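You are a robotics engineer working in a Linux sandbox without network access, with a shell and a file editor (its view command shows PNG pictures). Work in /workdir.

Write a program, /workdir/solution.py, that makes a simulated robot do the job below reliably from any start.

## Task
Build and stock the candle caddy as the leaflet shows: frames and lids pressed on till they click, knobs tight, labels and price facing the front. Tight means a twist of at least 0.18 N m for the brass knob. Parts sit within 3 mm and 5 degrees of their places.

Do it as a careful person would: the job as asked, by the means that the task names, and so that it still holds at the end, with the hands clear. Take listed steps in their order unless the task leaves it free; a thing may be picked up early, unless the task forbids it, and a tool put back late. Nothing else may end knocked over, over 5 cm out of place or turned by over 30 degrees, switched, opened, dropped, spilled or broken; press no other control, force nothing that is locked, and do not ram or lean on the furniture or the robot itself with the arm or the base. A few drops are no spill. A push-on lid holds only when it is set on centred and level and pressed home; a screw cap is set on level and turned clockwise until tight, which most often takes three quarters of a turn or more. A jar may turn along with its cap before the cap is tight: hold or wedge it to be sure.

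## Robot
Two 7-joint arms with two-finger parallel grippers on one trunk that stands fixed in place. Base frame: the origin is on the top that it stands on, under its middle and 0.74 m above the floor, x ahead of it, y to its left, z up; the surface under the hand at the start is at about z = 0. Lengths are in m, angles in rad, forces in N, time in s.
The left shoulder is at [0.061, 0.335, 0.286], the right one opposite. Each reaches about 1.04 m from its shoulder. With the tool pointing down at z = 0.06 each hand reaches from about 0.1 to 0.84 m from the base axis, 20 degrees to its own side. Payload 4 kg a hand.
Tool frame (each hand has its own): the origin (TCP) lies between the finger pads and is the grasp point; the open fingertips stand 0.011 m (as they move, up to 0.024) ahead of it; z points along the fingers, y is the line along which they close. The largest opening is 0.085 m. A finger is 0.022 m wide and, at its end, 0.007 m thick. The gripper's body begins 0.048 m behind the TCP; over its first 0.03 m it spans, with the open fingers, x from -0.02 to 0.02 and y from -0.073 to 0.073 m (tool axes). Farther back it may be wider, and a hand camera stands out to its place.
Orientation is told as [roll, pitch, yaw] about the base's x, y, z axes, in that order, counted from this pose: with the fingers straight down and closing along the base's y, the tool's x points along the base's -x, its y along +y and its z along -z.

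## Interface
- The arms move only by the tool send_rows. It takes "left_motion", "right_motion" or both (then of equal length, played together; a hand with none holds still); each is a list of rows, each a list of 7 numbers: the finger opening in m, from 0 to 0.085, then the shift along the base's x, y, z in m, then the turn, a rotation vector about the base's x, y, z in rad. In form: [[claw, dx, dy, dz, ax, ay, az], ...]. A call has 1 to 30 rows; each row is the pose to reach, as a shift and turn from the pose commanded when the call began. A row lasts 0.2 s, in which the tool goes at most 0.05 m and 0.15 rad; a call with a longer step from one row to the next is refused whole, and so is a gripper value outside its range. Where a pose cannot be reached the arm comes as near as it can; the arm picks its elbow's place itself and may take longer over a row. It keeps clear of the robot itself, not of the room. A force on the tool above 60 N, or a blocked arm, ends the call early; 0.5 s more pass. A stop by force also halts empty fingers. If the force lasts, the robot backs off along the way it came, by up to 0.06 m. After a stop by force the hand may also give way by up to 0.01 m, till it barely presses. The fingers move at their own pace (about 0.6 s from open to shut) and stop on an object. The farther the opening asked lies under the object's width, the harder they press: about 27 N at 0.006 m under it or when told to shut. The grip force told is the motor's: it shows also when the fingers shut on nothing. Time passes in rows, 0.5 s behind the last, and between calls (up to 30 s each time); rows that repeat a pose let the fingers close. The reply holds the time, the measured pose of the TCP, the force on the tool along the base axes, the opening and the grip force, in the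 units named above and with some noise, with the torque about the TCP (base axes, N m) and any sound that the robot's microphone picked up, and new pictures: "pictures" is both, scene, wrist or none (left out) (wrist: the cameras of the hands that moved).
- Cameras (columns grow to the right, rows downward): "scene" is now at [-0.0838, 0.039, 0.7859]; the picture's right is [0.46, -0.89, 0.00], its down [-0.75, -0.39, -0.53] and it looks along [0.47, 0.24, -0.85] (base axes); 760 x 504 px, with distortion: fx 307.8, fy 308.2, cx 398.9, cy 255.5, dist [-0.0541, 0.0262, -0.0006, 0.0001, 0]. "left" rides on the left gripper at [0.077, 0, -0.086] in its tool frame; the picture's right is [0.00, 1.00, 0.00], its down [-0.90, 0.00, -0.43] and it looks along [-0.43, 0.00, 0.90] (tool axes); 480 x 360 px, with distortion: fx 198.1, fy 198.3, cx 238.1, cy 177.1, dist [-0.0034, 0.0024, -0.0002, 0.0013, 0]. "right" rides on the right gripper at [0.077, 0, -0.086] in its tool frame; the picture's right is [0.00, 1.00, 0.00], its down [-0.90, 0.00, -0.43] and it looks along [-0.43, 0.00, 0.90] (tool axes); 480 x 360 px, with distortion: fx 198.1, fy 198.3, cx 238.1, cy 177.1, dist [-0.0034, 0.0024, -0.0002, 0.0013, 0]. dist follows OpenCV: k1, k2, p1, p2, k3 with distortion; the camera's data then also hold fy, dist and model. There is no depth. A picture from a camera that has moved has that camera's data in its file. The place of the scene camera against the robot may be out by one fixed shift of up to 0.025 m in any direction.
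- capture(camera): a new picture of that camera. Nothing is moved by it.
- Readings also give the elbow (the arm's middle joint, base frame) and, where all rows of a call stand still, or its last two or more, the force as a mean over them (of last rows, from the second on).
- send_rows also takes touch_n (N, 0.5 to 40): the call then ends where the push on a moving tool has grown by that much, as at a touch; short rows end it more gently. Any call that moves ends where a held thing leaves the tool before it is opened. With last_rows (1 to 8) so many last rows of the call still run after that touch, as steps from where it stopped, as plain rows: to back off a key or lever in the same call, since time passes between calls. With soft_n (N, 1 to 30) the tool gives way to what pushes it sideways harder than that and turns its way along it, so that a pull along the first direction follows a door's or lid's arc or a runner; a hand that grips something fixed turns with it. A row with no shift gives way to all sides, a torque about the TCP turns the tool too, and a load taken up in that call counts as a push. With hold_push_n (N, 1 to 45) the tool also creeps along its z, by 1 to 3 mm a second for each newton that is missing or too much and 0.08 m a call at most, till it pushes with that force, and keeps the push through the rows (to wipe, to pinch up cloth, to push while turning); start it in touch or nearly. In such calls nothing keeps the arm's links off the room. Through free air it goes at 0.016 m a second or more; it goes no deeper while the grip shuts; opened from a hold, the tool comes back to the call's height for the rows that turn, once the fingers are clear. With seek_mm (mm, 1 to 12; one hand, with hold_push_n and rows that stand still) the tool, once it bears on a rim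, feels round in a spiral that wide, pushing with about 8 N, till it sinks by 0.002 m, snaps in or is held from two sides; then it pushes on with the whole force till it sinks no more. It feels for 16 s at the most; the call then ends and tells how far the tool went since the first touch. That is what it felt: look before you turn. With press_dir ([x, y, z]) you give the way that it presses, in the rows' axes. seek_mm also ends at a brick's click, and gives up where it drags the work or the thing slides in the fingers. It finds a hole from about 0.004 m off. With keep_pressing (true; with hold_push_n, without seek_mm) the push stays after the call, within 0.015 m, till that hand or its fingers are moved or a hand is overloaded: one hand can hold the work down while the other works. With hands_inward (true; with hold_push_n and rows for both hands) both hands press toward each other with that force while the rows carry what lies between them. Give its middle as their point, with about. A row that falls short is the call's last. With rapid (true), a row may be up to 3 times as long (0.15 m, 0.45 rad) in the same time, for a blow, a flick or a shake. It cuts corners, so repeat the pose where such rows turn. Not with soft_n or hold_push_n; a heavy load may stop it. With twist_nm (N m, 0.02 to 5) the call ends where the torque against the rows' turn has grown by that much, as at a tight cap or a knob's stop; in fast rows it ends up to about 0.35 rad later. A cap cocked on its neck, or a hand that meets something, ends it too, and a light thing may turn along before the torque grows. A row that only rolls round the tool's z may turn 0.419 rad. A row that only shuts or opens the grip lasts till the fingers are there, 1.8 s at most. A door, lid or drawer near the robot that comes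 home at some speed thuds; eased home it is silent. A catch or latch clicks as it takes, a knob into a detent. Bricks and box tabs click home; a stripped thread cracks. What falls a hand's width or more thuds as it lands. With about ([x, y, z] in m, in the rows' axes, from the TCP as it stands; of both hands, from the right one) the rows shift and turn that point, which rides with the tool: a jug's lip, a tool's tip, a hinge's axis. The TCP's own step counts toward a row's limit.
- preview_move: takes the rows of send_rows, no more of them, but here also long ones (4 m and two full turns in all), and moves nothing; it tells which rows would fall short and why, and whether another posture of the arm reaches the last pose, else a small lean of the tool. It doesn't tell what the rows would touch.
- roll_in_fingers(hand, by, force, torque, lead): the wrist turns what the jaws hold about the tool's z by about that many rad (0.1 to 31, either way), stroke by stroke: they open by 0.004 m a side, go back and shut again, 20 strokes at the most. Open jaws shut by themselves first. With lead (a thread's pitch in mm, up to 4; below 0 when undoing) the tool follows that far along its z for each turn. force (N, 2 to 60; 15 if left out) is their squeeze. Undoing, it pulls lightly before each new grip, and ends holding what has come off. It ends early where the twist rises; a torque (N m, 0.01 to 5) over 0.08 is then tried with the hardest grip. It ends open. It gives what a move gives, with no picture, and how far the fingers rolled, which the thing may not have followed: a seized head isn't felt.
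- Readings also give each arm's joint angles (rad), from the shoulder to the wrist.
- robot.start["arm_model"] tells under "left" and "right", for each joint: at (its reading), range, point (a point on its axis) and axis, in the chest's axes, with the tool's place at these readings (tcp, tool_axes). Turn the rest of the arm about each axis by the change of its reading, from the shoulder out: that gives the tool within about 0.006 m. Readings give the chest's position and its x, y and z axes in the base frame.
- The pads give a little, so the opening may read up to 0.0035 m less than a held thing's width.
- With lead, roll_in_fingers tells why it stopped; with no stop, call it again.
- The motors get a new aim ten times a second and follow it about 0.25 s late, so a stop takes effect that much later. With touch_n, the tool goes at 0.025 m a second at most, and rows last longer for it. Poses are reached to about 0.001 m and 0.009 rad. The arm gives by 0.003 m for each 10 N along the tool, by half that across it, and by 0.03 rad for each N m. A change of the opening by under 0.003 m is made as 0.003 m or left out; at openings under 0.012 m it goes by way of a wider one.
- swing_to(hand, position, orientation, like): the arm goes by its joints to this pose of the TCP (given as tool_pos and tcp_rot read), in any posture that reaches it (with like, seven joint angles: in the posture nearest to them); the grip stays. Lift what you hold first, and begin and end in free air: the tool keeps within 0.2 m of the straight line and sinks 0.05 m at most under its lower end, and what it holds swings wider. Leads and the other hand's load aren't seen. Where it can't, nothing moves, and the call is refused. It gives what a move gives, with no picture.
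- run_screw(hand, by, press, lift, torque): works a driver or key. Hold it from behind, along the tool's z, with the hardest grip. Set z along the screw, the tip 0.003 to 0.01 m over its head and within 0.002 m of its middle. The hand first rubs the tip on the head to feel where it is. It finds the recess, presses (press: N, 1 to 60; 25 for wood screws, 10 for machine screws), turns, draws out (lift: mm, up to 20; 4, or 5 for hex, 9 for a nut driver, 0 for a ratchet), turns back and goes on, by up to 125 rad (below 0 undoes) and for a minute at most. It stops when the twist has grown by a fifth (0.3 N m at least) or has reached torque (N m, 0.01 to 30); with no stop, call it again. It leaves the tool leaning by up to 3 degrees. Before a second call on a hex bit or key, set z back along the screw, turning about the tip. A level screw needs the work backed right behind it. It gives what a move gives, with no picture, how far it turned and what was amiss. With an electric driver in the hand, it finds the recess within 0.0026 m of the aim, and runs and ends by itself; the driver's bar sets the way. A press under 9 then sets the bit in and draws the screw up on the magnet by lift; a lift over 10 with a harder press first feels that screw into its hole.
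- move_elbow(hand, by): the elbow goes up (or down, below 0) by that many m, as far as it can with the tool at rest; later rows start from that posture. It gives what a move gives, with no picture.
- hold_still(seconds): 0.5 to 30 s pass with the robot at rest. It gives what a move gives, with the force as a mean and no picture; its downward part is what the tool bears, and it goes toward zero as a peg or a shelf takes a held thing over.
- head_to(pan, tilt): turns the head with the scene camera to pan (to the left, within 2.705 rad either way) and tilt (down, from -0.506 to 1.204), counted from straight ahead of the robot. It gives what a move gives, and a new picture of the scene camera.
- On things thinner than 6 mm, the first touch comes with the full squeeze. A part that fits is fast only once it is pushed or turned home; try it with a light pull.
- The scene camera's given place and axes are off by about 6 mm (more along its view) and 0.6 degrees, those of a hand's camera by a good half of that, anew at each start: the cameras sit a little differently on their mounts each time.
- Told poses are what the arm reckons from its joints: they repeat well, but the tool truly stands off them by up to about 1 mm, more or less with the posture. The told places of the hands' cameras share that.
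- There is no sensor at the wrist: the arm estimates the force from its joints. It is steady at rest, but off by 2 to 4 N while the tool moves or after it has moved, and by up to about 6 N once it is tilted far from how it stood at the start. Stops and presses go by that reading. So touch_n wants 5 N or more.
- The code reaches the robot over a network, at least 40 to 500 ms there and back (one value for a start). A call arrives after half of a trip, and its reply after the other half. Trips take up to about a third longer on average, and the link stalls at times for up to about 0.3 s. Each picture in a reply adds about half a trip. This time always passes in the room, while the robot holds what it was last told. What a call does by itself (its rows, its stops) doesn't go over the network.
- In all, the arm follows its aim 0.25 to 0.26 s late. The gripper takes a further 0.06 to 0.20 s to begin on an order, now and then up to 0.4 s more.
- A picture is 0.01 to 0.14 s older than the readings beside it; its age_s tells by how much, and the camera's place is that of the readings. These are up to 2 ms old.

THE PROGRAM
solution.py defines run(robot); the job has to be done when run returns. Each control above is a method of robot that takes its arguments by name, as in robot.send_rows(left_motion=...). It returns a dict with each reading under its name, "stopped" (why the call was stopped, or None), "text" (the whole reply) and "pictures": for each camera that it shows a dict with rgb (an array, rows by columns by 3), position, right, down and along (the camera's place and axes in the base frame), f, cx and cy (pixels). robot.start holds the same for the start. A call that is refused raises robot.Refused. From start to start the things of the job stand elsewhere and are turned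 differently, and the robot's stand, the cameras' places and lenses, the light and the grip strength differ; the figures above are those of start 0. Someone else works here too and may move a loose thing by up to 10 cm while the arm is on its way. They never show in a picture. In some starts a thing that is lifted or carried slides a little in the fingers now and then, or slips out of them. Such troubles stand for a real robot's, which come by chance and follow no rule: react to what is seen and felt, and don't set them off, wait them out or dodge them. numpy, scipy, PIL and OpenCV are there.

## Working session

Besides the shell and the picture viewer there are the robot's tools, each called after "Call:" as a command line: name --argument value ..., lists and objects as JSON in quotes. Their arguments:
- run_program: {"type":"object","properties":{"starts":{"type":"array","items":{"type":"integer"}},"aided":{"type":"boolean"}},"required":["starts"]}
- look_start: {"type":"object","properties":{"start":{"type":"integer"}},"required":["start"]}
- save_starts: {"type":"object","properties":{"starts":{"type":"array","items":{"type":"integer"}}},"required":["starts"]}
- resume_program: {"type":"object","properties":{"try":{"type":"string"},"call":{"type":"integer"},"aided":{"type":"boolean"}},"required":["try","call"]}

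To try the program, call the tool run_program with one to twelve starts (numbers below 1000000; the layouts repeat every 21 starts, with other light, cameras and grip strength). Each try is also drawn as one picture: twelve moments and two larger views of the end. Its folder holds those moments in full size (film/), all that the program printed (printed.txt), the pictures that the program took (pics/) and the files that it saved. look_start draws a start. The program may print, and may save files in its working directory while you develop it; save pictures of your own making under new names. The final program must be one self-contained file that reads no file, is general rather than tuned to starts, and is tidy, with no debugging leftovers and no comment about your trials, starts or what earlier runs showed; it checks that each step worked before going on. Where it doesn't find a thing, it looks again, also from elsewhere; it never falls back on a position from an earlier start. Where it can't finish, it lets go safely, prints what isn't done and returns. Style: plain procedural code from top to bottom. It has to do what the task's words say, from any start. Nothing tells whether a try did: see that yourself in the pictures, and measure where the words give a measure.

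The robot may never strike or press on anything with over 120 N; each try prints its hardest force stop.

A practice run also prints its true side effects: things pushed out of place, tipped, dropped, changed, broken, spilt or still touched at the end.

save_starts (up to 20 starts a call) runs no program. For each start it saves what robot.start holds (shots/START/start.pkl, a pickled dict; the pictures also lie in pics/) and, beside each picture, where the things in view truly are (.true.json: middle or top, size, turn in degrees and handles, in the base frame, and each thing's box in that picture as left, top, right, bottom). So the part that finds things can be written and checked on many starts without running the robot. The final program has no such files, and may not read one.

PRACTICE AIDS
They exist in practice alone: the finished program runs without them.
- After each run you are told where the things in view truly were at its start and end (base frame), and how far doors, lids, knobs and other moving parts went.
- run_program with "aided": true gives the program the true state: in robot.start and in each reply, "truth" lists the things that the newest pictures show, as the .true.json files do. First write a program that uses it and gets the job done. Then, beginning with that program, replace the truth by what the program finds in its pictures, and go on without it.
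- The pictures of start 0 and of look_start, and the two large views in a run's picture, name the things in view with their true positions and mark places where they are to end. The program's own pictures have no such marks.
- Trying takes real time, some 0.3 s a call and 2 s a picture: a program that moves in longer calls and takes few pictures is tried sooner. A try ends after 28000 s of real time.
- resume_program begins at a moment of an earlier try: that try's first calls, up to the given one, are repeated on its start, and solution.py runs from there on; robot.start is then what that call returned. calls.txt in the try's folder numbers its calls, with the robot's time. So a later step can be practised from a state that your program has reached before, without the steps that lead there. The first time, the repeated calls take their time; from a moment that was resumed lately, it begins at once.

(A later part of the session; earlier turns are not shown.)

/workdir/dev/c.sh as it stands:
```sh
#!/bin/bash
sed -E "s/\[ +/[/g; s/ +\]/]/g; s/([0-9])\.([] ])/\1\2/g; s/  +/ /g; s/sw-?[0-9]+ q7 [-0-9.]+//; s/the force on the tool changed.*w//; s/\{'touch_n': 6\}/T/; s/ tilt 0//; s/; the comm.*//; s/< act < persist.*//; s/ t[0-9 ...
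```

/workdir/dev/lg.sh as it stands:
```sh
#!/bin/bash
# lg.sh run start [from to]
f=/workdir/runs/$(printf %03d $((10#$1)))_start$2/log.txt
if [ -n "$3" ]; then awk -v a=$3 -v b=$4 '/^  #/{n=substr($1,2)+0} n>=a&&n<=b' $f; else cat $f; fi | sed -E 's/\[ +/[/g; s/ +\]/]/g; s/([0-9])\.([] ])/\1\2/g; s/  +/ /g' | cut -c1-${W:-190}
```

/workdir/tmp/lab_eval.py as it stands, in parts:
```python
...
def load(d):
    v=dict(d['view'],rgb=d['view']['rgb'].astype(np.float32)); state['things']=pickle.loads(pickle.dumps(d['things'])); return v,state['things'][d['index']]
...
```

Call:
run_program --starts '[47,48,43,56,45,42,46,58]' --aided true

```text
start 47: the program ran to its end; ended at 1355 s after 602 calls; force stops 0; side effects: none; picture: runs/036_start47/film.png
truly, at the start (base frame, m): caddy base middle [0.389, 0.217, 0.018], turned 100.0 degrees; upper tier middle [0.543, 0.264, 0.014], turned 89.0 degrees; wooden handle bar middle [0.212, 0.377, 0.008], turned 81.0 degrees; small brown candle middle [0.446, 0.468, 0.031], turned 122.0 degrees; small green candle middle [0.424, 0.551, 0.031], turned 35.0 degrees; small brown candle middle [0.458, 0.66, 0.031], turned 179.0 degrees; small green candle middle [0.323, 0.476, 0.031], turned 147.0 degrees; small brown candle middle [0.303, 0.567, 0.031], turned -72.0 degrees; chalk price sign middle [0.563, 0.663, 0.023], turned 64.0 degrees; end frame middle [0.25, -0.143, 0.131], turned 78.0 degrees; brass knob middle [0.574, 0.48, 0.012], turned 71.0 degrees; end frame middle [0.268, -0.055, 0.131], turned 78.0 degrees; brass knob middle [0.58, 0.563, 0.012], turned 98.0 degrees; small candle lid middle [0.532, 0.029, 0.009], turned 85.0 degrees; small candle lid middle [0.572, -0.061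, 0.009], turned -93.0 degrees; small candle lid middle [0.445, -0.191, 0.009], turned 85.0 degrees
truly, at the end (base frame, m): caddy base middle [0.389, 0.217, 0.018], turned 100.0 degrees; upper tier middle [0.383, 0.215, 0.142], turned 100.0 degrees; wooden handle bar middle [0.382, 0.216, 0.242], turned 100.0 degrees; small brown candle middle [0.397, 0.131, 0.043], turned 100.0 degrees; small green candle middle [0.392, 0.164, 0.162], turned 100.0 degrees; small brown candle middle [0.372, 0.263, 0.162], turned 100.0 degrees; small green candle middle [0.384, 0.214, 0.043], turned 101.0 degrees; small brown candle middle [0.367, 0.3, 0.043], turned 101.0 degrees; chalk price sign middle [0.44, 0.226, 0.025], turned 100.0 degrees; end frame middle [0.357, 0.358, 0.137], turned 100.0 degrees; brass knob middle [0.407, 0.072, 0.262], turned 43.0 degrees; end frame middle [0.407, 0.072, 0.137], turned 100.0 degrees; brass knob middle [0.357, 0.358, 0.262], turned -157.0 degrees; small candle lid middle [0.384, 0.214, 0.077], turned 96.0 degrees; small candle lid middle [0.392, 0.164, 0.196], turned -88.0 degrees; small candle lid middle [0.372, 0.263, 0.196], turned 115.0 degrees
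Trying again: the tier has slipped out
The caddy is built and stocked.

start 48: the program ran to its end; ended at 1695 s after 720 calls; force stops 0; side effects: none; picture: runs/036_start48/film.png
truly, at the start (base frame, m): caddy base middle [0.252, 0.19, 0.018], turned 92.0 degrees; upper tier middle [0.41, 0.184, 0.014], turned 84.0 degrees; wooden handle bar middle [0.147, 0.177, 0.008], turned -88.0 degrees; small brown candle middle [0.281, 0.428, 0.031], turned 132.0 degrees; small green candle middle [0.198, 0.389, 0.031], turned -104.0 degrees; small brown candle middle [0.271, 0.645, 0.031], turned 124.0 degrees; small green candle middle [0.204, 0.461, 0.031], turned 78.0 degrees; chalk price sign middle [0.357, 0.632, 0.023], turned 68.0 degrees; end frame middle [0.119, -0.178, 0.131], turned 97.0 degrees; brass knob middle [0.416, 0.433, 0.012], turned 79.0 degrees; end frame middle [0.108, -0.088, 0.131], turned 97.0 degrees; brass knob middle [0.296, 0.536, 0.012], turned 81.0 degrees; small candle lid middle [0.393, -0.048, 0.009], turned 86.0 degrees; small candle lid middle [0.379, -0.121, 0.009], turned 97.0 degrees; small candle lid middle [0.419, -0.204, 0.009], turned -46.0 degrees; small candle lid middle [0.246, -0.081, 0.009], turned 64.0 degrees
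truly, at the end (base frame, m): caddy base middle [0.253, 0.19, 0.018], turned 92.0 degrees; upper tier middle [0.246, 0.189, 0.142], turned 92.0 degrees; wooden handle bar middle [0.246, 0.19, 0.242], turned -88.0 degrees; small brown candle middle [0.244, 0.274, 0.043], turned 92.0 degrees; small green candle middle [0.246, 0.189, 0.043], turned 92.0 degrees; small brown candle middle [0.249, 0.104, 0.043], turned 92.0 degrees; small green candle middle [0.249, 0.139, 0.162], turned 93.0 degrees; small brown candle middle [0.244, 0.239, 0.162], turned 92.0 degrees; chalk price sign middle [0.304, 0.193, 0.025], turned 92.0 degrees; end frame middle [0.241, 0.334, 0.137], turned -88.0 degrees; brass knob middle [0.25, 0.044, 0.262], turned 130.0 degrees; end frame middle [0.25, 0.044, 0.137], turned 91.0 degrees; brass knob middle [0.241, 0.334, 0.262], turned -160.0 degrees; small candle lid middle [0.246, 0.189, 0.077], turned 89.0 degrees; small candle lid middle [0.244, 0.274, 0.077], turned 99.0 degrees; small candle lid middle [0.244, 0.239, 0.196], turned -22.0 degrees
Trying again: the brown candle is not where it was
The caddy is built and stocked.

start 43: the program ran to its end; ended at 1529 s after 646 calls; force stops 0; side effects: none; picture: runs/036_start43/film.png
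truly, at the start (base frame, m): caddy base middle [0.306, 0.222, 0.018], turned -107.0 degrees; upper tier middle [0.479, 0.245, 0.014], turned 79.0 degrees; wooden handle bar middle [0.12, 0.095, 0.008], turned -101.0 degrees; small brown candle middle [0.388, 0.476, 0.031], turned 98.0 degrees; small green candle middle [0.392, 0.562, 0.031], turned 48.0 degrees; small brown candle middle [0.293, 0.683, 0.031], turned 28.0 degrees; small green candle middle [0.219, 0.52, 0.031], turned 104.0 degrees; small brown candle middle [0.287, 0.604, 0.031], turned 55.0 degrees; chalk price sign middle [0.496, 0.702, 0.023], turned 67.0 degrees; end frame middle [0.268, -0.124, 0.131], turned 78.0 degrees; brass knob middle [0.466, 0.438, 0.012], turned 106.0 degrees; end frame middle [0.286, -0.036, 0.131], turned 78.0 degrees; brass knob middle [0.542, 0.539, 0.012], turned 88.0 degrees; small candle lid middle [0.508, 0.001, 0.009], turned 86.0 degrees; small candle lid middle [0.523, -0.076, 0.009], turned -48.0 degrees; small candle lid middle [0.484, -0.155, 0.009], turned 96.0 degrees
truly, at the end (base frame, m): caddy base middle [0.306, 0.222, 0.018], turned -107.0 degrees; upper tier middle [0.313, 0.22, 0.142], turned 73.0 degrees; wooden handle bar middle [0.313, 0.22, 0.242], turned -106.0 degrees; small brown candle middle [0.337, 0.302, 0.043], turned -107.0 degrees; small green candle middle [0.314, 0.22, 0.043], turned -106.0 degrees; small brown candle middle [0.298, 0.173, 0.162], turned -107.0 degrees; small green candle middle [0.328, 0.267, 0.162], turned -108.0 degrees; small brown candle middle [0.29, 0.139, 0.043], turned -107.0 degrees; chalk price sign middle [0.258, 0.237, 0.025], turned -106.0 degrees; end frame middle [0.271, 0.081, 0.137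], turned 73.0 degrees; brass knob middle [0.354, 0.359, 0.262], turned 93.0 degrees; end frame middle [0.354, 0.359, 0.137], turned 73.0 degrees; brass knob middle [0.271, 0.081, 0.262], turned 2.0 degrees; small candle lid middle [0.314, 0.22, 0.077], turned 90.0 degrees; small candle lid middle [0.328, 0.267, 0.196], turned -21.0 degrees; small candle lid middle [0.298, 0.173, 0.196], turned 123.0 degrees
The caddy is built and stocked.

start 56: the program ran to its end; ended at 1453 s after 571 calls; force stops 0; side effects: none; picture: runs/036_start56/film.png
truly, at the start (base frame, m): caddy base middle [0.322, 0.238, 0.018], turned 92.0 degrees; upper tier middle [0.494, 0.296, 0.014], turned 82.0 degrees; wooden handle bar middle [0.203, 0.291, 0.008], turned 99.0 degrees; small brown candle middle [0.396, 0.493, 0.031], turned 101.0 degrees; small green candle middle [0.386, 0.578, 0.031], turned 44.0 degrees; small brown candle middle [0.394, 0.7, 0.031], turned 121.0 degrees; small green candle middle [0.255, 0.516, 0.031], turned -36.0 degrees; chalk price sign middle [0.545, 0.684, 0.023], turned 90.0 degrees; end frame middle [0.176, -0.079, 0.131], turned 113.0 degrees; brass knob middle [0.498, 0.5, 0.012], turned 123.0 degrees; end frame middle [0.141, 0.004, 0.131], turned 113.0 degrees; brass knob middle [0.524, 0.562, 0.012], turned 91.0 degrees; small candle lid middle [0.519, 0.085, 0.009], turned 59.0 degrees; small candle lid middle [0.519, -0.044, 0.009], turned 91.0 degrees; small candle lid middle [0.501, -0.124, 0.009], turned 125.0 degrees; small candle lid middle [0.318, -0.077, 0.009], turned 12.0 degrees
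truly, at the end (base frame, m): caddy base middle [0.322, 0.238, 0.018], turned 92.0 degrees; upper tier middle [0.315, 0.239, 0.142], turned 92.0 degrees; wooden handle bar middle [0.315, 0.238, 0.242], turned 92.0 degrees; small brown candle middle [0.317, 0.153, 0.043], turned 91.0 degrees; small green candle middle [0.316, 0.187, 0.162], turned 91.0 degrees; small brown candle middle [0.312, 0.289, 0.162], turned 91.0 degrees; small green candle middle [0.314, 0.236, 0.043], turned 93.0 degrees; small brown candle middle [0.314, 0.322, 0.043], turned 91.0 degrees; chalk price sign middle [0.373, 0.24, 0.025], turned 92.0 degrees; end frame middle [0.311, 0.383, 0.137], turned -89.0 degrees; brass knob middle [0.319, 0.093, 0.262], turned 108.0 degrees; end frame middle [0.319, 0.093, 0.137], turned 91.0 degrees; brass knob middle [0.311, 0.383, 0.262], turned -144.0 degrees; small candle lid middle [0.314, 0.236, 0.077], turned 61.0 degrees; small candle lid middle [0.316, 0.187, 0.196], turned 98.0 degrees; small candle lid middle [0.312, 0.289, 0.196], turned 149.0 degrees
The caddy is built and stocked.

start 45: the program ran to its end; ended at 1419 s after 587 calls; force stops 0; side effects: none; picture: runs/036_start45/film.png
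truly, at the start (base frame, m): caddy base middle [0.39, 0.274, 0.018], turned 90.0 degrees; upper tier middle [0.568, 0.233, 0.014], turned 93.0 degrees; wooden handle bar middle [0.266, 0.256, 0.008], turned -101.0 degrees; small brown candle middle [0.432, 0.488, 0.031], turned -16.0 degrees; small green candle middle [0.418, 0.569, 0.031], turned 30.0 degrees; small brown candle middle [0.368, 0.7, 0.031], turned 99.0 degrees; small green candle middle [0.305, 0.525, 0.031], turned 80.0 degrees; small brown candle middle [0.329, 0.617, 0.031], turned 148.0 degrees; chalk price sign middle [0.459, 0.672, 0.023], turned 126.0 degrees; end frame middle [0.257, -0.073, 0.131], turned 124.0 degrees; brass knob middle [0.567, 0.521, 0.012], turned 87.0 degrees; end frame middle [0.206, 0.001, 0.131], turned 124.0 degrees; brass knob middle [0.543, 0.463, 0.012], turned 86.0 degrees; small candle lid middle [0.528, 0.015, 0.009], turned 76.0 degrees; small candle lid middle [0.551, -0.068, 0.009], turned 93.0 degrees; small candle lid middle [0.525, -0.167, 0.009], turned -58.0 degrees
truly, at the end (base frame, m): caddy base middle [0.39, 0.274, 0.018], turned 90.0 degrees; upper tier middle [0.382, 0.272, 0.142], turned 89.0 degrees; wooden handle bar middle [0.382, 0.274, 0.242], turned -90.0 degrees; small brown candle middle [0.383, 0.189, 0.043], turned 90.0 degrees; small green candle middle [0.381, 0.223, 0.162], turned 88.0 degrees; small brown candle middle [0.382, 0.322, 0.162], turned 90.0 degrees; small green candle middle [0.382, 0.273, 0.043], turned 89.0 degrees; small brown candle middle [0.383, 0.359, 0.043], turned 89.0 degrees; chalk price sign middle [0.44, 0.273, 0.025], turned 90.0 degrees; end frame middle [0.384, 0.419, 0.137], turned -90.0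 degrees; brass knob middle [0.384, 0.419, 0.262], turned 179.0 degrees; end frame middle [0.382, 0.128, 0.137], turned 90.0 degrees; brass knob middle [0.382, 0.128, 0.262], turned 18.0 degrees; small candle lid middle [0.382, 0.273, 0.077], turned 106.0 degrees; small candle lid middle [0.383, 0.359, 0.077], turned 136.0 degrees; small candle lid middle [0.382, 0.322, 0.196], turned -14.0 degrees
Trying again: the green candle is not where it was
The caddy is built and stocked.

start 42: the program ran to its end; ended at 1374 s after 582 calls; force stops 0; side effects: none; picture: runs/036_start42/film.png
truly, at the start (base frame, m): caddy base middle [0.374, 0.226, 0.018], turned 86.0 degrees; upper tier middle [0.513, 0.259, 0.014], turned 91.0 degrees; wooden handle bar middle [0.18, 0.222, 0.008], turned -94.0 degrees; small brown candle middle [0.438, 0.478, 0.031], turned 98.0 degrees; small green candle middle [0.421, 0.565, 0.031], turned 43.0 degrees; small brown candle middle [0.344, 0.687, 0.031], turned 103.0 degrees; small green candle middle [0.281, 0.519, 0.031], turned 104.0 degrees; small brown candle middle [0.243, 0.618, 0.031], turned 174.0 degrees; chalk price sign middle [0.553, 0.686, 0.023], turned 111.0 degrees; end frame middle [0.278, -0.141, 0.131], turned 82.0 degrees; brass knob middle [0.571, 0.471, 0.012], turned 115.0 degrees; end frame middle [0.29, -0.052, 0.131], turned 82.0 degrees; brass knob middle [0.544, 0.552, 0.012], turned 101.0 degrees; small candle lid middle [0.564, 0.027, 0.009], turned 107.0 degrees; small candle lid middle [0.528, -0.05, 0.009], turned 111.0 degrees; small candle lid middle [0.563, -0.187, 0.009], turned 86.0 degrees
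truly, at the end (base frame, m): caddy base middle [0.374, 0.225, 0.018], turned 86.0 degrees; upper tier middle [0.368, 0.225, 0.142], turned 86.0 degrees; wooden handle bar middle [0.367, 0.227, 0.242], turned -94.0 degrees; small brown candle middle [0.36, 0.141, 0.043], turned 86.0 degrees; small green candle middle [0.363, 0.175, 0.162], turned 86.0 degrees; small brown candle middle [0.37, 0.274, 0.162], turned 85.0 degrees; small green candle middle [0.367, 0.226, 0.043], turned 86.0 degrees; small brown candle middle [0.374, 0.31, 0.043], turned 86.0 degrees; chalk price sign middle [0.425, 0.221, 0.025], turned 86.0 degrees; end frame middle [0.378, 0.371, 0.137], turned 86.0 degrees; brass knob middle [0.357, 0.081, 0.262], turned 47.0 degrees; end frame middle [0.357, 0.081, 0.137], turned 85.0 degrees; brass knob middle [0.378, 0.371, 0.262], turned -144.0 degrees; small candle lid middle [0.367, 0.226, 0.077], turned 103.0 degrees; small candle lid middle [0.374, 0.31, 0.077], turned 130.0 degrees; small candle lid middle [0.37, 0.274, 0.196], turned 125.0 degrees
The caddy is built and stocked.

start 46: the program ran to its end; ended at 1475 s after 669 calls; force stops 0; side effects: none; picture: runs/036_start46/film.png
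truly, at the start (base frame, m): caddy base middle [0.357, 0.212, 0.018], turned 113.0 degrees; upper tier middle [0.525, 0.303, 0.014], turned 92.0 degrees; wooden handle bar middle [0.199, 0.242, 0.008], turned 86.0 degrees; small brown candle middle [0.404, 0.475, 0.031], turned 31.0 degrees; small green candle middle [0.379, 0.578, 0.031], turned -70.0 degrees; small brown candle middle [0.385, 0.681, 0.031], turned 93.0 degrees; small green candle middle [0.227, 0.533, 0.031], turned 74.0 degrees; small brown candle middle [0.262, 0.636, 0.031], turned 150.0 degrees; chalk price sign middle [0.478, 0.681, 0.023], turned 74.0 degrees; end frame middle [0.241, -0.113, 0.131], turned 87.0 degrees; brass knob middle [0.531, 0.51, 0.012], turned 87.0 degrees; end frame middle [0.246, -0.023, 0.131], turned 87.0 degrees; brass knob middle [0.48, 0.522, 0.012], turned 82.0 degrees; small candle lid middle [0.526, 0.064, 0.009], turned 91.0 degrees; small candle lid middle [0.48, -0.008, 0.009], turned 105.0 degrees; small candle lid middle [0.481, -0.197, 0.009], turned 104.0 degrees
truly, at the end (base frame, m): caddy base middle [0.357, 0.212, 0.018], turned 112.0 degrees; upper tier middle [0.35, 0.209, 0.142], turned 112.0 degrees; wooden handle bar middle [0.349, 0.209, 0.242], turned 112.0 degrees; small brown candle middle [0.383, 0.13, 0.043], turned 112.0 degrees; small green candle middle [0.351, 0.209, 0.043], turned 112.0 degrees; small brown candle middle [0.331, 0.254, 0.162], turned 112.0 degrees; small green candle middle [0.368, 0.164, 0.162], turned 112.0 degrees; small brown candle middle [0.318, 0.289, 0.043], turned 112.0 degrees; chalk price sign middle [0.404, 0.231, 0.025], turned 112.0 degrees; end frame middle [0.295, 0.343, 0.137], turned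 112.0 degrees; brass knob middle [0.295, 0.343, 0.262], turned -168.0 degrees; end frame middle [0.405, 0.075, 0.137], turned 112.0 degrees; brass knob middle [0.405, 0.075, 0.262], turned -3.0 degrees; small candle lid middle [0.351, 0.209, 0.077], turned 113.0 degrees; small candle lid middle [0.318, 0.289, 0.077], turned 149.0 degrees; small candle lid middle [0.331, 0.254, 0.196], turned 148.0 degrees
Trying again: the brown candle is not where it was
Trying again: the green candle has slipped out
Trying again: stopped in row 1 (left hand): the held thing left the tool; the commanded pose is now the measured one
solution.py:1849: UserWarning: Gimbal lock detected. Setting third angle to zero since it is not possible to uniquely determine all angles.
  inner=_G[name]; _G[name]=lambda *a,**k: f(inner,*a,**k)
The caddy is built and stocked.

start 58: the program ran to its end; ended at 1464 s after 632 calls; force stops 0; side effects: none; picture: runs/036_start58/film.png
truly, at the start (base frame, m): caddy base middle [0.433, 0.224, 0.018], turned 82.0 degrees; upper tier middle [0.577, 0.223, 0.014], turned 95.0 degrees; wooden handle bar middle [0.248, 0.312, 0.008], turned 93.0 degrees; small brown candle middle [0.455, 0.434, 0.031], turned 126.0 degrees; small green candle middle [0.445, 0.536, 0.031], turned 57.0 degrees; small brown candle middle [0.457, 0.694, 0.031], turned 100.0 degrees; small green candle middle [0.325, 0.465, 0.031], turned 70.0 degrees; small brown candle middle [0.38, 0.639, 0.031], turned 73.0 degrees; chalk price sign middle [0.561, 0.624, 0.023], turned 72.0 degrees; end frame middle [0.287, -0.088, 0.131], turned 130.0 degrees; brass knob middle [0.528, 0.513, 0.012], turned 111.0 degrees; end frame middle [0.23, -0.019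, 0.131], turned 130.0 degrees; brass knob middle [0.584, 0.455, 0.012], turned -16.0 degrees; small candle lid middle [0.575, 0.014, 0.009], turned 78.0 degrees; small candle lid middle [0.562, -0.063, 0.009], turned 104.0 degrees; small candle lid middle [0.539, -0.173, 0.009], turned 100.0 degrees
truly, at the end (base frame, m): caddy base middle [0.433, 0.224, 0.018], turned 82.0 degrees; upper tier middle [0.426, 0.225, 0.142], turned 82.0 degrees; wooden handle bar middle [0.427, 0.226, 0.242], turned 82.0 degrees; small brown candle middle [0.414, 0.142, 0.043], turned 82.0 degrees; small green candle middle [0.42, 0.176, 0.162], turned 83.0 degrees; small brown candle middle [0.432, 0.275, 0.162], turned 83.0 degrees; small green candle middle [0.426, 0.225, 0.043], turned 82.0 degrees; small brown candle middle [0.437, 0.308, 0.043], turned 82.0 degrees; chalk price sign middle [0.483, 0.216, 0.025], turned 82.0 degrees; end frame middle [0.405, 0.081, 0.137], turned 81.0 degrees; brass knob middle [0.447, 0.368, 0.262], turned -160.0 degrees; end frame middle [0.447, 0.369, 0.137], turned -98.0 degrees; brass knob middle [0.405, 0.081, 0.262], turned -92.0 degrees; small candle lid middle [0.426, 0.225, 0.077], turned 94.0 degrees; small candle lid middle [0.42, 0.176, 0.196], turned 120.0 degrees; small candle lid middle [0.432, 0.275, 0.196], turned 138.0 degrees
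Trying again: the tier does not sit right
The caddy is built and stocked.
```

```bash
cd /workdir; ls dev; grep -h -A0 "MISHAP\|CRASH\|leant\|^END" runs/036_*/log.txt | cut -c1-200; python3 - <<'P'
import pickle
V,H=pickle.load(open('runs/036_start56/views.pkl','rb'))
print(V[-1]['truth'][:3])
P
```

```text
base.py
c.sh
cam.py
eng.py
ex1.py
ex10.py
ex2.py
ex3.py
ex4.py
ex5.py
ex6.py
ex7.py
ex8.py
ex9.py
j.sh
kin.py
lg.sh
log.py
m.sh
mk.sh
mont.py
probes.py
res.sh
resume.py
sub.py
xp.py
END calls 582 t1374 real 2117 cpu 45
--
END calls 646 t1529 real 2496 cpu 70
--
!!! MISHAP ('the green candle is not where it was',) call 117 sight < approach < fetch < take_up < bring < install < act < persist < run
--
END calls 587 t1419 real 2306 cpu 50
--
!!! MISHAP ('the brown candle is not where it was',) call 88 sight < approach < fetch < take_up < bring < install < act < persist < run
--
!!! MISHAP ('the green candle has slipped out',) call 139 follow < glide < rise < fetch < take_up < bring < install < act < persist < run
--
!!! MISHAP ('stopped in row 1 (left hand): the held thing left the tool; the commanded pose is now the measured one',) call 142 follow < glide < rise < recover < persist < run
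--
END calls 669 t1475 real 2345 cpu 101
--
!!! MISHAP ('the tier has slipped out',) call 296 follow < glide < rise < fetch < take_up < bring < install < act < persist < run
--
END calls 602 t1355 real 2259 cpu 50
--
!!! MISHAP ('the brown candle is not where it was',) call 201 sight < approach < fetch < take_up < bring < install < act < persist < run
--
END calls 720 t1695 real 2748 cpu 119
--
END calls 571 t1453 real 2165 cpu 49
--
!!! MISHAP ('the tier does not sit right',) call 299 inspect < install < act < persist < run
--
END calls 632 t1464 real 2266 cpu 48
[{'name': 'caddy base', 'centre': [0.322, 0.238, 0.018], 'size': [0.304, 0.114, 0.036], 'yaw': 92.0, 'tilt': 0, 'foot_top_z': [0.0, 0.036]}, {'name': 'upper tier', 'centre': [0.315, 0.239, 0.142], 'size': [0.316, 0.06, 0.027], 'yaw': 92.0, 'tilt': 0, 'foot_top_z': [0.128, 0.155]}, {'name': 'wooden handle bar', 'centre': [0.315, 0.238, 0.242], 'size': [0.326, 0.022, 0.016], 'yaw': 92.0, 'tilt': 0, 'foot_top_z': [0.234, 0.25]}]
```

View /workdir/runs/036_start56/film.png

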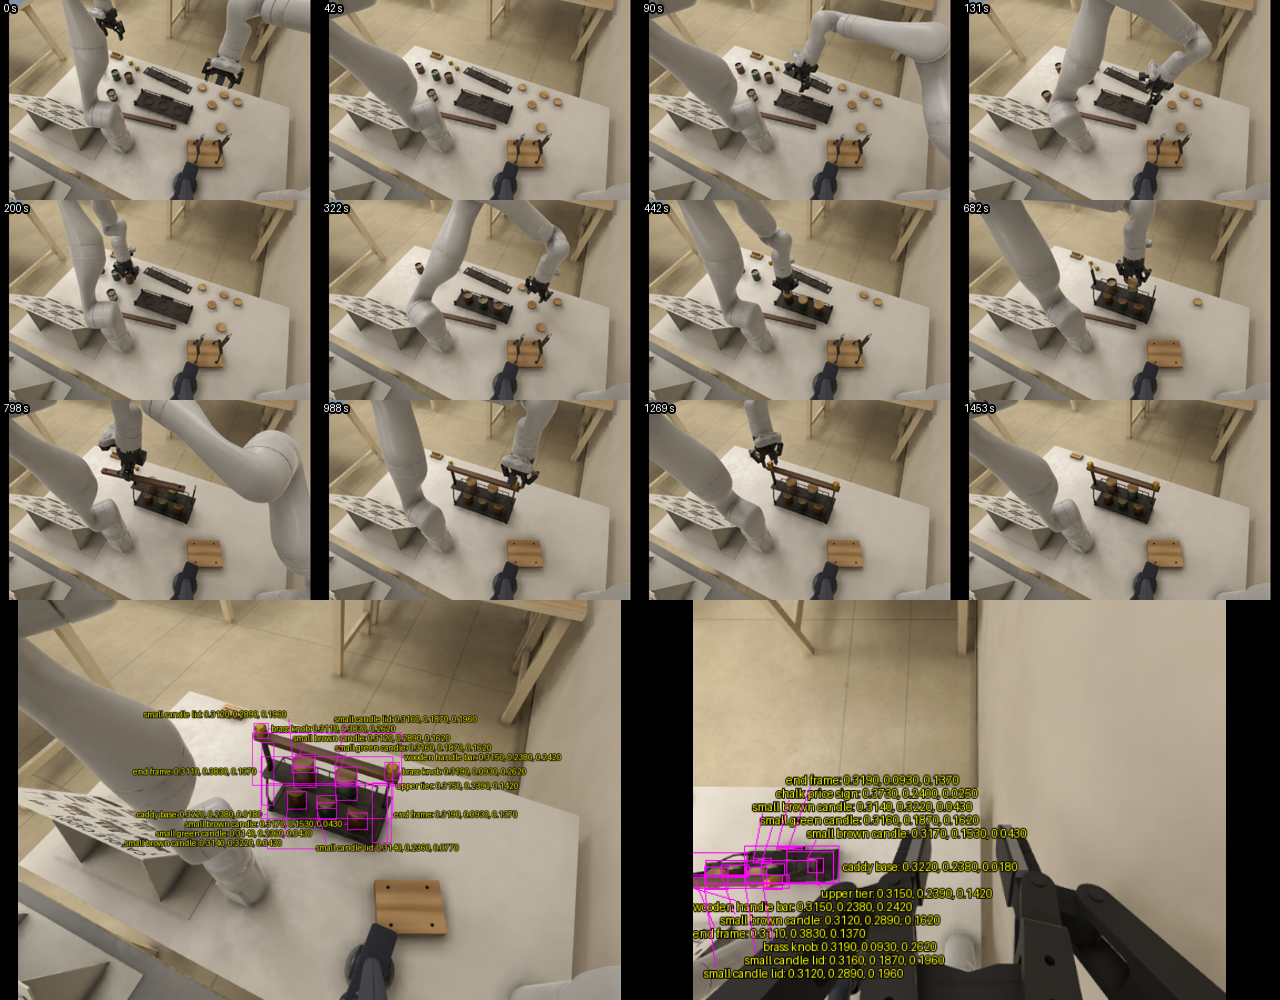

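```bash
cd /workdir; ls runs/036_start56; cat > dev/score.py <<'P'
import pickle,sys,glob,numpy as np
def score(T):
    by=lambda n:[t for t in T if n in t['name']]
    b=by('base')[0]; yaw=np.radians(b['yaw']); F=by('frame')
    ex=np.array([np.cos(yaw),np.sin(yaw)])
    if len(F)==2:
        d=np.array(F[0]['centre'][:2])-F[1]['centre'][:2]; d/=np.linalg.norm(d); ex=d*np.sign(d@ex)
    ey=np.array([-ex[1],ex[0]]); o=np.array(b['centre'][:2])+0.007*ey
    if len(F)==2: o=(o+np.array(F[0]['centre'][:2])+F[1]['centre'][:2])/3
    y0=np.degrees(np.arctan2(ex[1],ex[0]))
    G={'brown':[(-85,0,43),(85,0,43),(50,0,162)],'green':[(0,0,43),(-50,0,162)],'tier':[(0,0,142)],'bar':[(0,0,242)],'sign':[(0,-57.6,25)],'knob':[(-145,0,262),(145,0,262)],'frame':[(-145,0,137),(145,0,137)]}
    out=[]
    for n,gs in G.items():
        for t in by(n):
            c=np.array(t['centre']); l=1000*np.array([(c[:2]-o)@ex,(c[:2]-o)@ey,c[2]])
            e=min((l-g for g in gs),key=np.linalg.norm); dy=(t['yaw']-y0+180)%360-180
            if n in('tier','bar','frame'): dy=(dy+90)%180-90
            if n=='knob': dy=0
            out.append((n,e,dy,t.get('tilt',0)))
    return out
if __name__=='__main__':
  for d in sorted(glob.glob(f'runs/{sys.argv[1]}_*')):
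    V,_=pickle.load(open(d+'/views.pkl','rb')); T=max((v['truth'] for v in V[-3:][::-1]),key=len)
    try: S=score(T)
    except Exception as e: print(d,'?',e); continue
    print(d[5:],len(S),' '.join(f"{n[:2]}({e[0]:.1f},{e[1]:.1f},{e[2]:.0f}|{dy:.0f},{t})" for n,e,dy,t in S if np.linalg.norm(e)>1.4 or abs(dy)>1.6 or t))
P
python3 dev/score.py 036; python3 dev/score.py 035; dev/lg.sh 36 58 290 325 | dev/c.sh
```

```text
calls.txt
film
film.png
log.txt
pics
printed.txt
solution.py
states
views.pkl
036_start42 12 br(-1.8,0.8,0|-1,0)
036_start43 12 br(-0.9,1.5,0|-0,0) gr(-0.4,1.4,0|1,0) gr(0.5,1.3,0|-1,0)
036_start45 12 br(-1.7,1.3,0|0,0) gr(-0.7,1.7,0|-2,0) ti(-1.7,1.0,0|-1,0)
036_start46 12 gr(1.5,0.6,0|-0,0)
036_start47 12 br(-1.2,1.7,0|0,0) gr(-2.2,-1.0,0|0,0) gr(-1.6,-1.7,0|1,0) si(0.6,-1.3,0|0,0)
036_start48 12 gr(-0.3,-1.8,0|1,0) si(1.9,-0.8,0|0,1)
036_start56 12 br(1.1,1.6,0|-1,0) br(-0.9,-1.3,0|-1,0) gr(-1.9,1.1,0|1,0)
036_start58 12 br(-1.3,1.1,0|0,0)
035_start40 12 br(0.1,-2.1,0|1,0)
035_start42 12 br(-1.7,-0.2,0|0,0) gr(-1.9,-0.4,0|-1,0)
035_start43 11 br(-199.7,-9.2,0|-6,0) br(-30.6,-22.6,0|-5,0) gr(-150.8,-15.5,-119|-5,0) gr(-425.6,-168.7,-131|-154,0) ti(-258.3,141.1,-128|1,0) ba(-39.4,-180.5,-234|1,0) si(-709.5,123.8,-2|169,0) kn(-299.8,89.7,-250|0,0) kn(-414.0,143.9,-250|0,0) fr(0.5,8.4,-6|-0,0) fr(-89.3,8.4,-6|-0,0)
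035_start44 12 br(1.9,1.7,0|-0,0) gr(-1.0,1.0,0|-0,0) gr(0.9,1.3,0|-1,0)
035_start45 12 br(1.0,1.0,0|0,0) br(1.0,-1.0,0|0,0) gr(-2.0,1.0,0|0,0)
035_start46 12 br(1.6,-0.2,0|-0,0)
035_start47 12 br(3.8,-0.8,0|0,0) br(-3.0,-0.4,1|-3,0) br(4.5,-0.2,0|-3,0) gr(-3.9,-0.6,2|-8,0) gr(5.6,-0.8,0|1,0) ti(-2.5,-0.6,1|0,0) ba(-14.5,0.0,14|-1,5) si(421.9,-181.5,-2|-34,0) kn(-14.7,0.9,1|0,5) kn(175.5,-242.2,-250|0,0) fr(-1.9,0.4,0|0,4) fr(-3.7,0.4,1|0,5)
035_start48 12 br(350.3,-177.8,-12|35,0) br(32.7,-105.7,0|-5,0) br(455.3,-2.2,-12|14,0) gr(203.4,-113.2,40|-115,0) gr(477.4,-105.3,-12|-19,0) ti(177.4,-276.2,-128|-13,0) ba(202.4,-14.3,-234|-5,0) si(628.5,-220.4,-2|-29,0) kn(278.8,-312.4,-250|0,0) kn(395.6,-205.8,-250|0,0) fr(-1.6,56.6,-6|0,0) fr(89.1,56.6,-6|0,0)
035_start51 12 br(0.7,1.5,0|0,0) gr(0.3,1.5,0|0,0) gr(1.5,1.9,0|1,0) ti(1.5,0.6,0|0,0) ba(1.5,0.6,0|0,0)
035_start52 12 br(0.7,-1.9,0|1,0) br(2.3,0.2,0|-0,0) br(1.8,0.1,0|1,0) ti(1.7,-0.4,0|1,0) si(1.5,-0.6,0|-0,0)
035_start56 12 gr(-0.9,1.2,0|-1,0) gr(-1.9,-0.3,0|2,0) si(-1.6,2.3,0|0,11)
035_start57 12 br(-0.4,-1.8,0|0,0) ba(-1.5,-0.8,0|-1,0)
 #290 l 3 p[426.1 227.2 311.1] F[-1 1 -2] gap59.1  J0.3,0.0
 fit@292 tier HELD q0.98 n487 x1 moved [0.2 0.1 -0.7] [0 3 1] at [426.6 225.9 288.2] ERR 0.6 -0.1 1.2 yaw 0.4
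 #293 l 3 T p[426.5 227.5 289.8] F[2 2 -2] gap59.1  J0.3,0.0
 #294 l 1 p[425.4 227.2 290.3] F[1 2 -2] gap59.1  J0.3,0.0
 #295 l 20 T p[425.5 227.1 152.4] F[-0 2 -2] gap59.1  J0.3,0.0 STOP 
 - let_go
 #296 l 1 p[425.7 227.1 152.6] F[-1 2 -0] gap76.4  J0.3,0.0
 #297 l 7 p[425.2 227.5 282.4] F[0 -0 -1] gap76.4  J0.3,0.0
 - inspect
 fit@299 tier q1.00 n38 x1 moved [-3 0.5 -0.7] [1 -8 -2] at [425.2 222.9 127] ERR 0.2 -2.1 -1.0 yaw -0.5
!!! MISHAP ('the tier does not sit right',) call 299 inspect < install 
 - look_ahead
 plan tier [0.425 0.223] left e0.16 head -0 lean 0.0 0.0s
 #300 l 2 p[426.5 225.6 312.3] F[-1 0 -0] gap85.1  J0.3,0.0
 fit@302 base q0.94 n226 x1 moved [-0.4 -0 -0] [0 -0 1] at [426.1 225.4 -0] ERR 0.0 0.4 -0.0 yaw -0.3
 plan tier [0.425 0.222] left e0.16 head -0 lean 0.0 0.0s
 - fetch
 plan tier [0.425 0.222] left e0.16 head -0 lean 0.0 0.0s
 #303 l 2 p[424.9 222.1 280.5] F[1 1 -2] gap76.4  J0.3,0.0
 fit@305 tier q0.98 n41 x1 moved [0.3 -0.3 -0] [0 -0 -2] at [425.5 222.8 127] ERR 0.5 -2.2 -1.0 yaw -0.6
 plan tier [0.425 0.223] left e0.16 head -0 lean 0.0 0.0s
 #306 l 8 T p[425.5 222.2 150.5] F[-0 2 -1] gap76.4  J0.3,0.0
 #307 l 1 p[424.9 223.4 152.5] F[1 1 -1] gap76.4  J0.3,0.0
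 #308 l 1 p[425.5 222.1 150.7] F[1 2 -2] gap76.4  J0.3,0.0
 #309 l 1 p[425.4 222 151.2] F[-0 1 -0] gap59.1  J0.3,0.0
 fit@311 tier q0.53 n243 x5 moved [2.3 -0.2 0] [-0 -0 1] at [426 225 127.1] ERR 0.0 -0.0 -0.9 yaw -0.5
 #312 l 7 p[425.6 222.3 281.3] F[-0 2 -3] gap59.1  J0.3,0.1
 - set_down
 #313 l 2 p[425.9 222.5 312.2] F[1 -1 -3] gap59.1  J0.3,0.1
 fit@315 tier HELD q0.97 n475 x1 moved [0.3 0.2 -1.8] [-3 -8 -1] at [426.6 225.4 289.6] ERR 0.6 0.4 2.6 yaw -0.0 tilt 1
 #316 l 3 T p[425.1 222.4 288.7] F[2 2 -5] gap59.1  J0.3,0.1
 #317 l 20 T p[425.7 221.9 151.8] F[-1 1 -1] gap59.1  J0.3,0.1 STOP 
 - let_go
 #318 l 1 p[425.8 221.8 151.9] F[-1 0 -0] gap76.4  J0.3,0.1
 #319 l 7 p[425 222 281.4] F[-1 2 -1] gap76.4  J0.4,0.1
 - inspect
 fit@321 tier q0.98 n43 x1 moved [-2.1 -0.5 -1.5] [3 -2 2] at [426.3 223.3 126.2] ERR 0.3 -1.7 -1.8 yaw -0.2
== install green candle call 321 real 771 cpu 29
 - find_front
 #322 l 21 p[348.4 411.8 280.8] F[-2 0 1] gap76.4  J0.0,0.4
 #323 l 13 p[444.4 553 145.1] F[0 1 -2] gap76.4  J-0.3,0.5
 fit@325 green candle q0.95 n76 x1 moved [-0 0.1 -0] [-0 -0 -0] at [445.1 536.5 0] ERR 0.1 0.5 0.0 yaw -57.0
 front@325 False turned 0.0 off camera -0 ERR 0.1 0.5 0.0 yaw -57.0
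```

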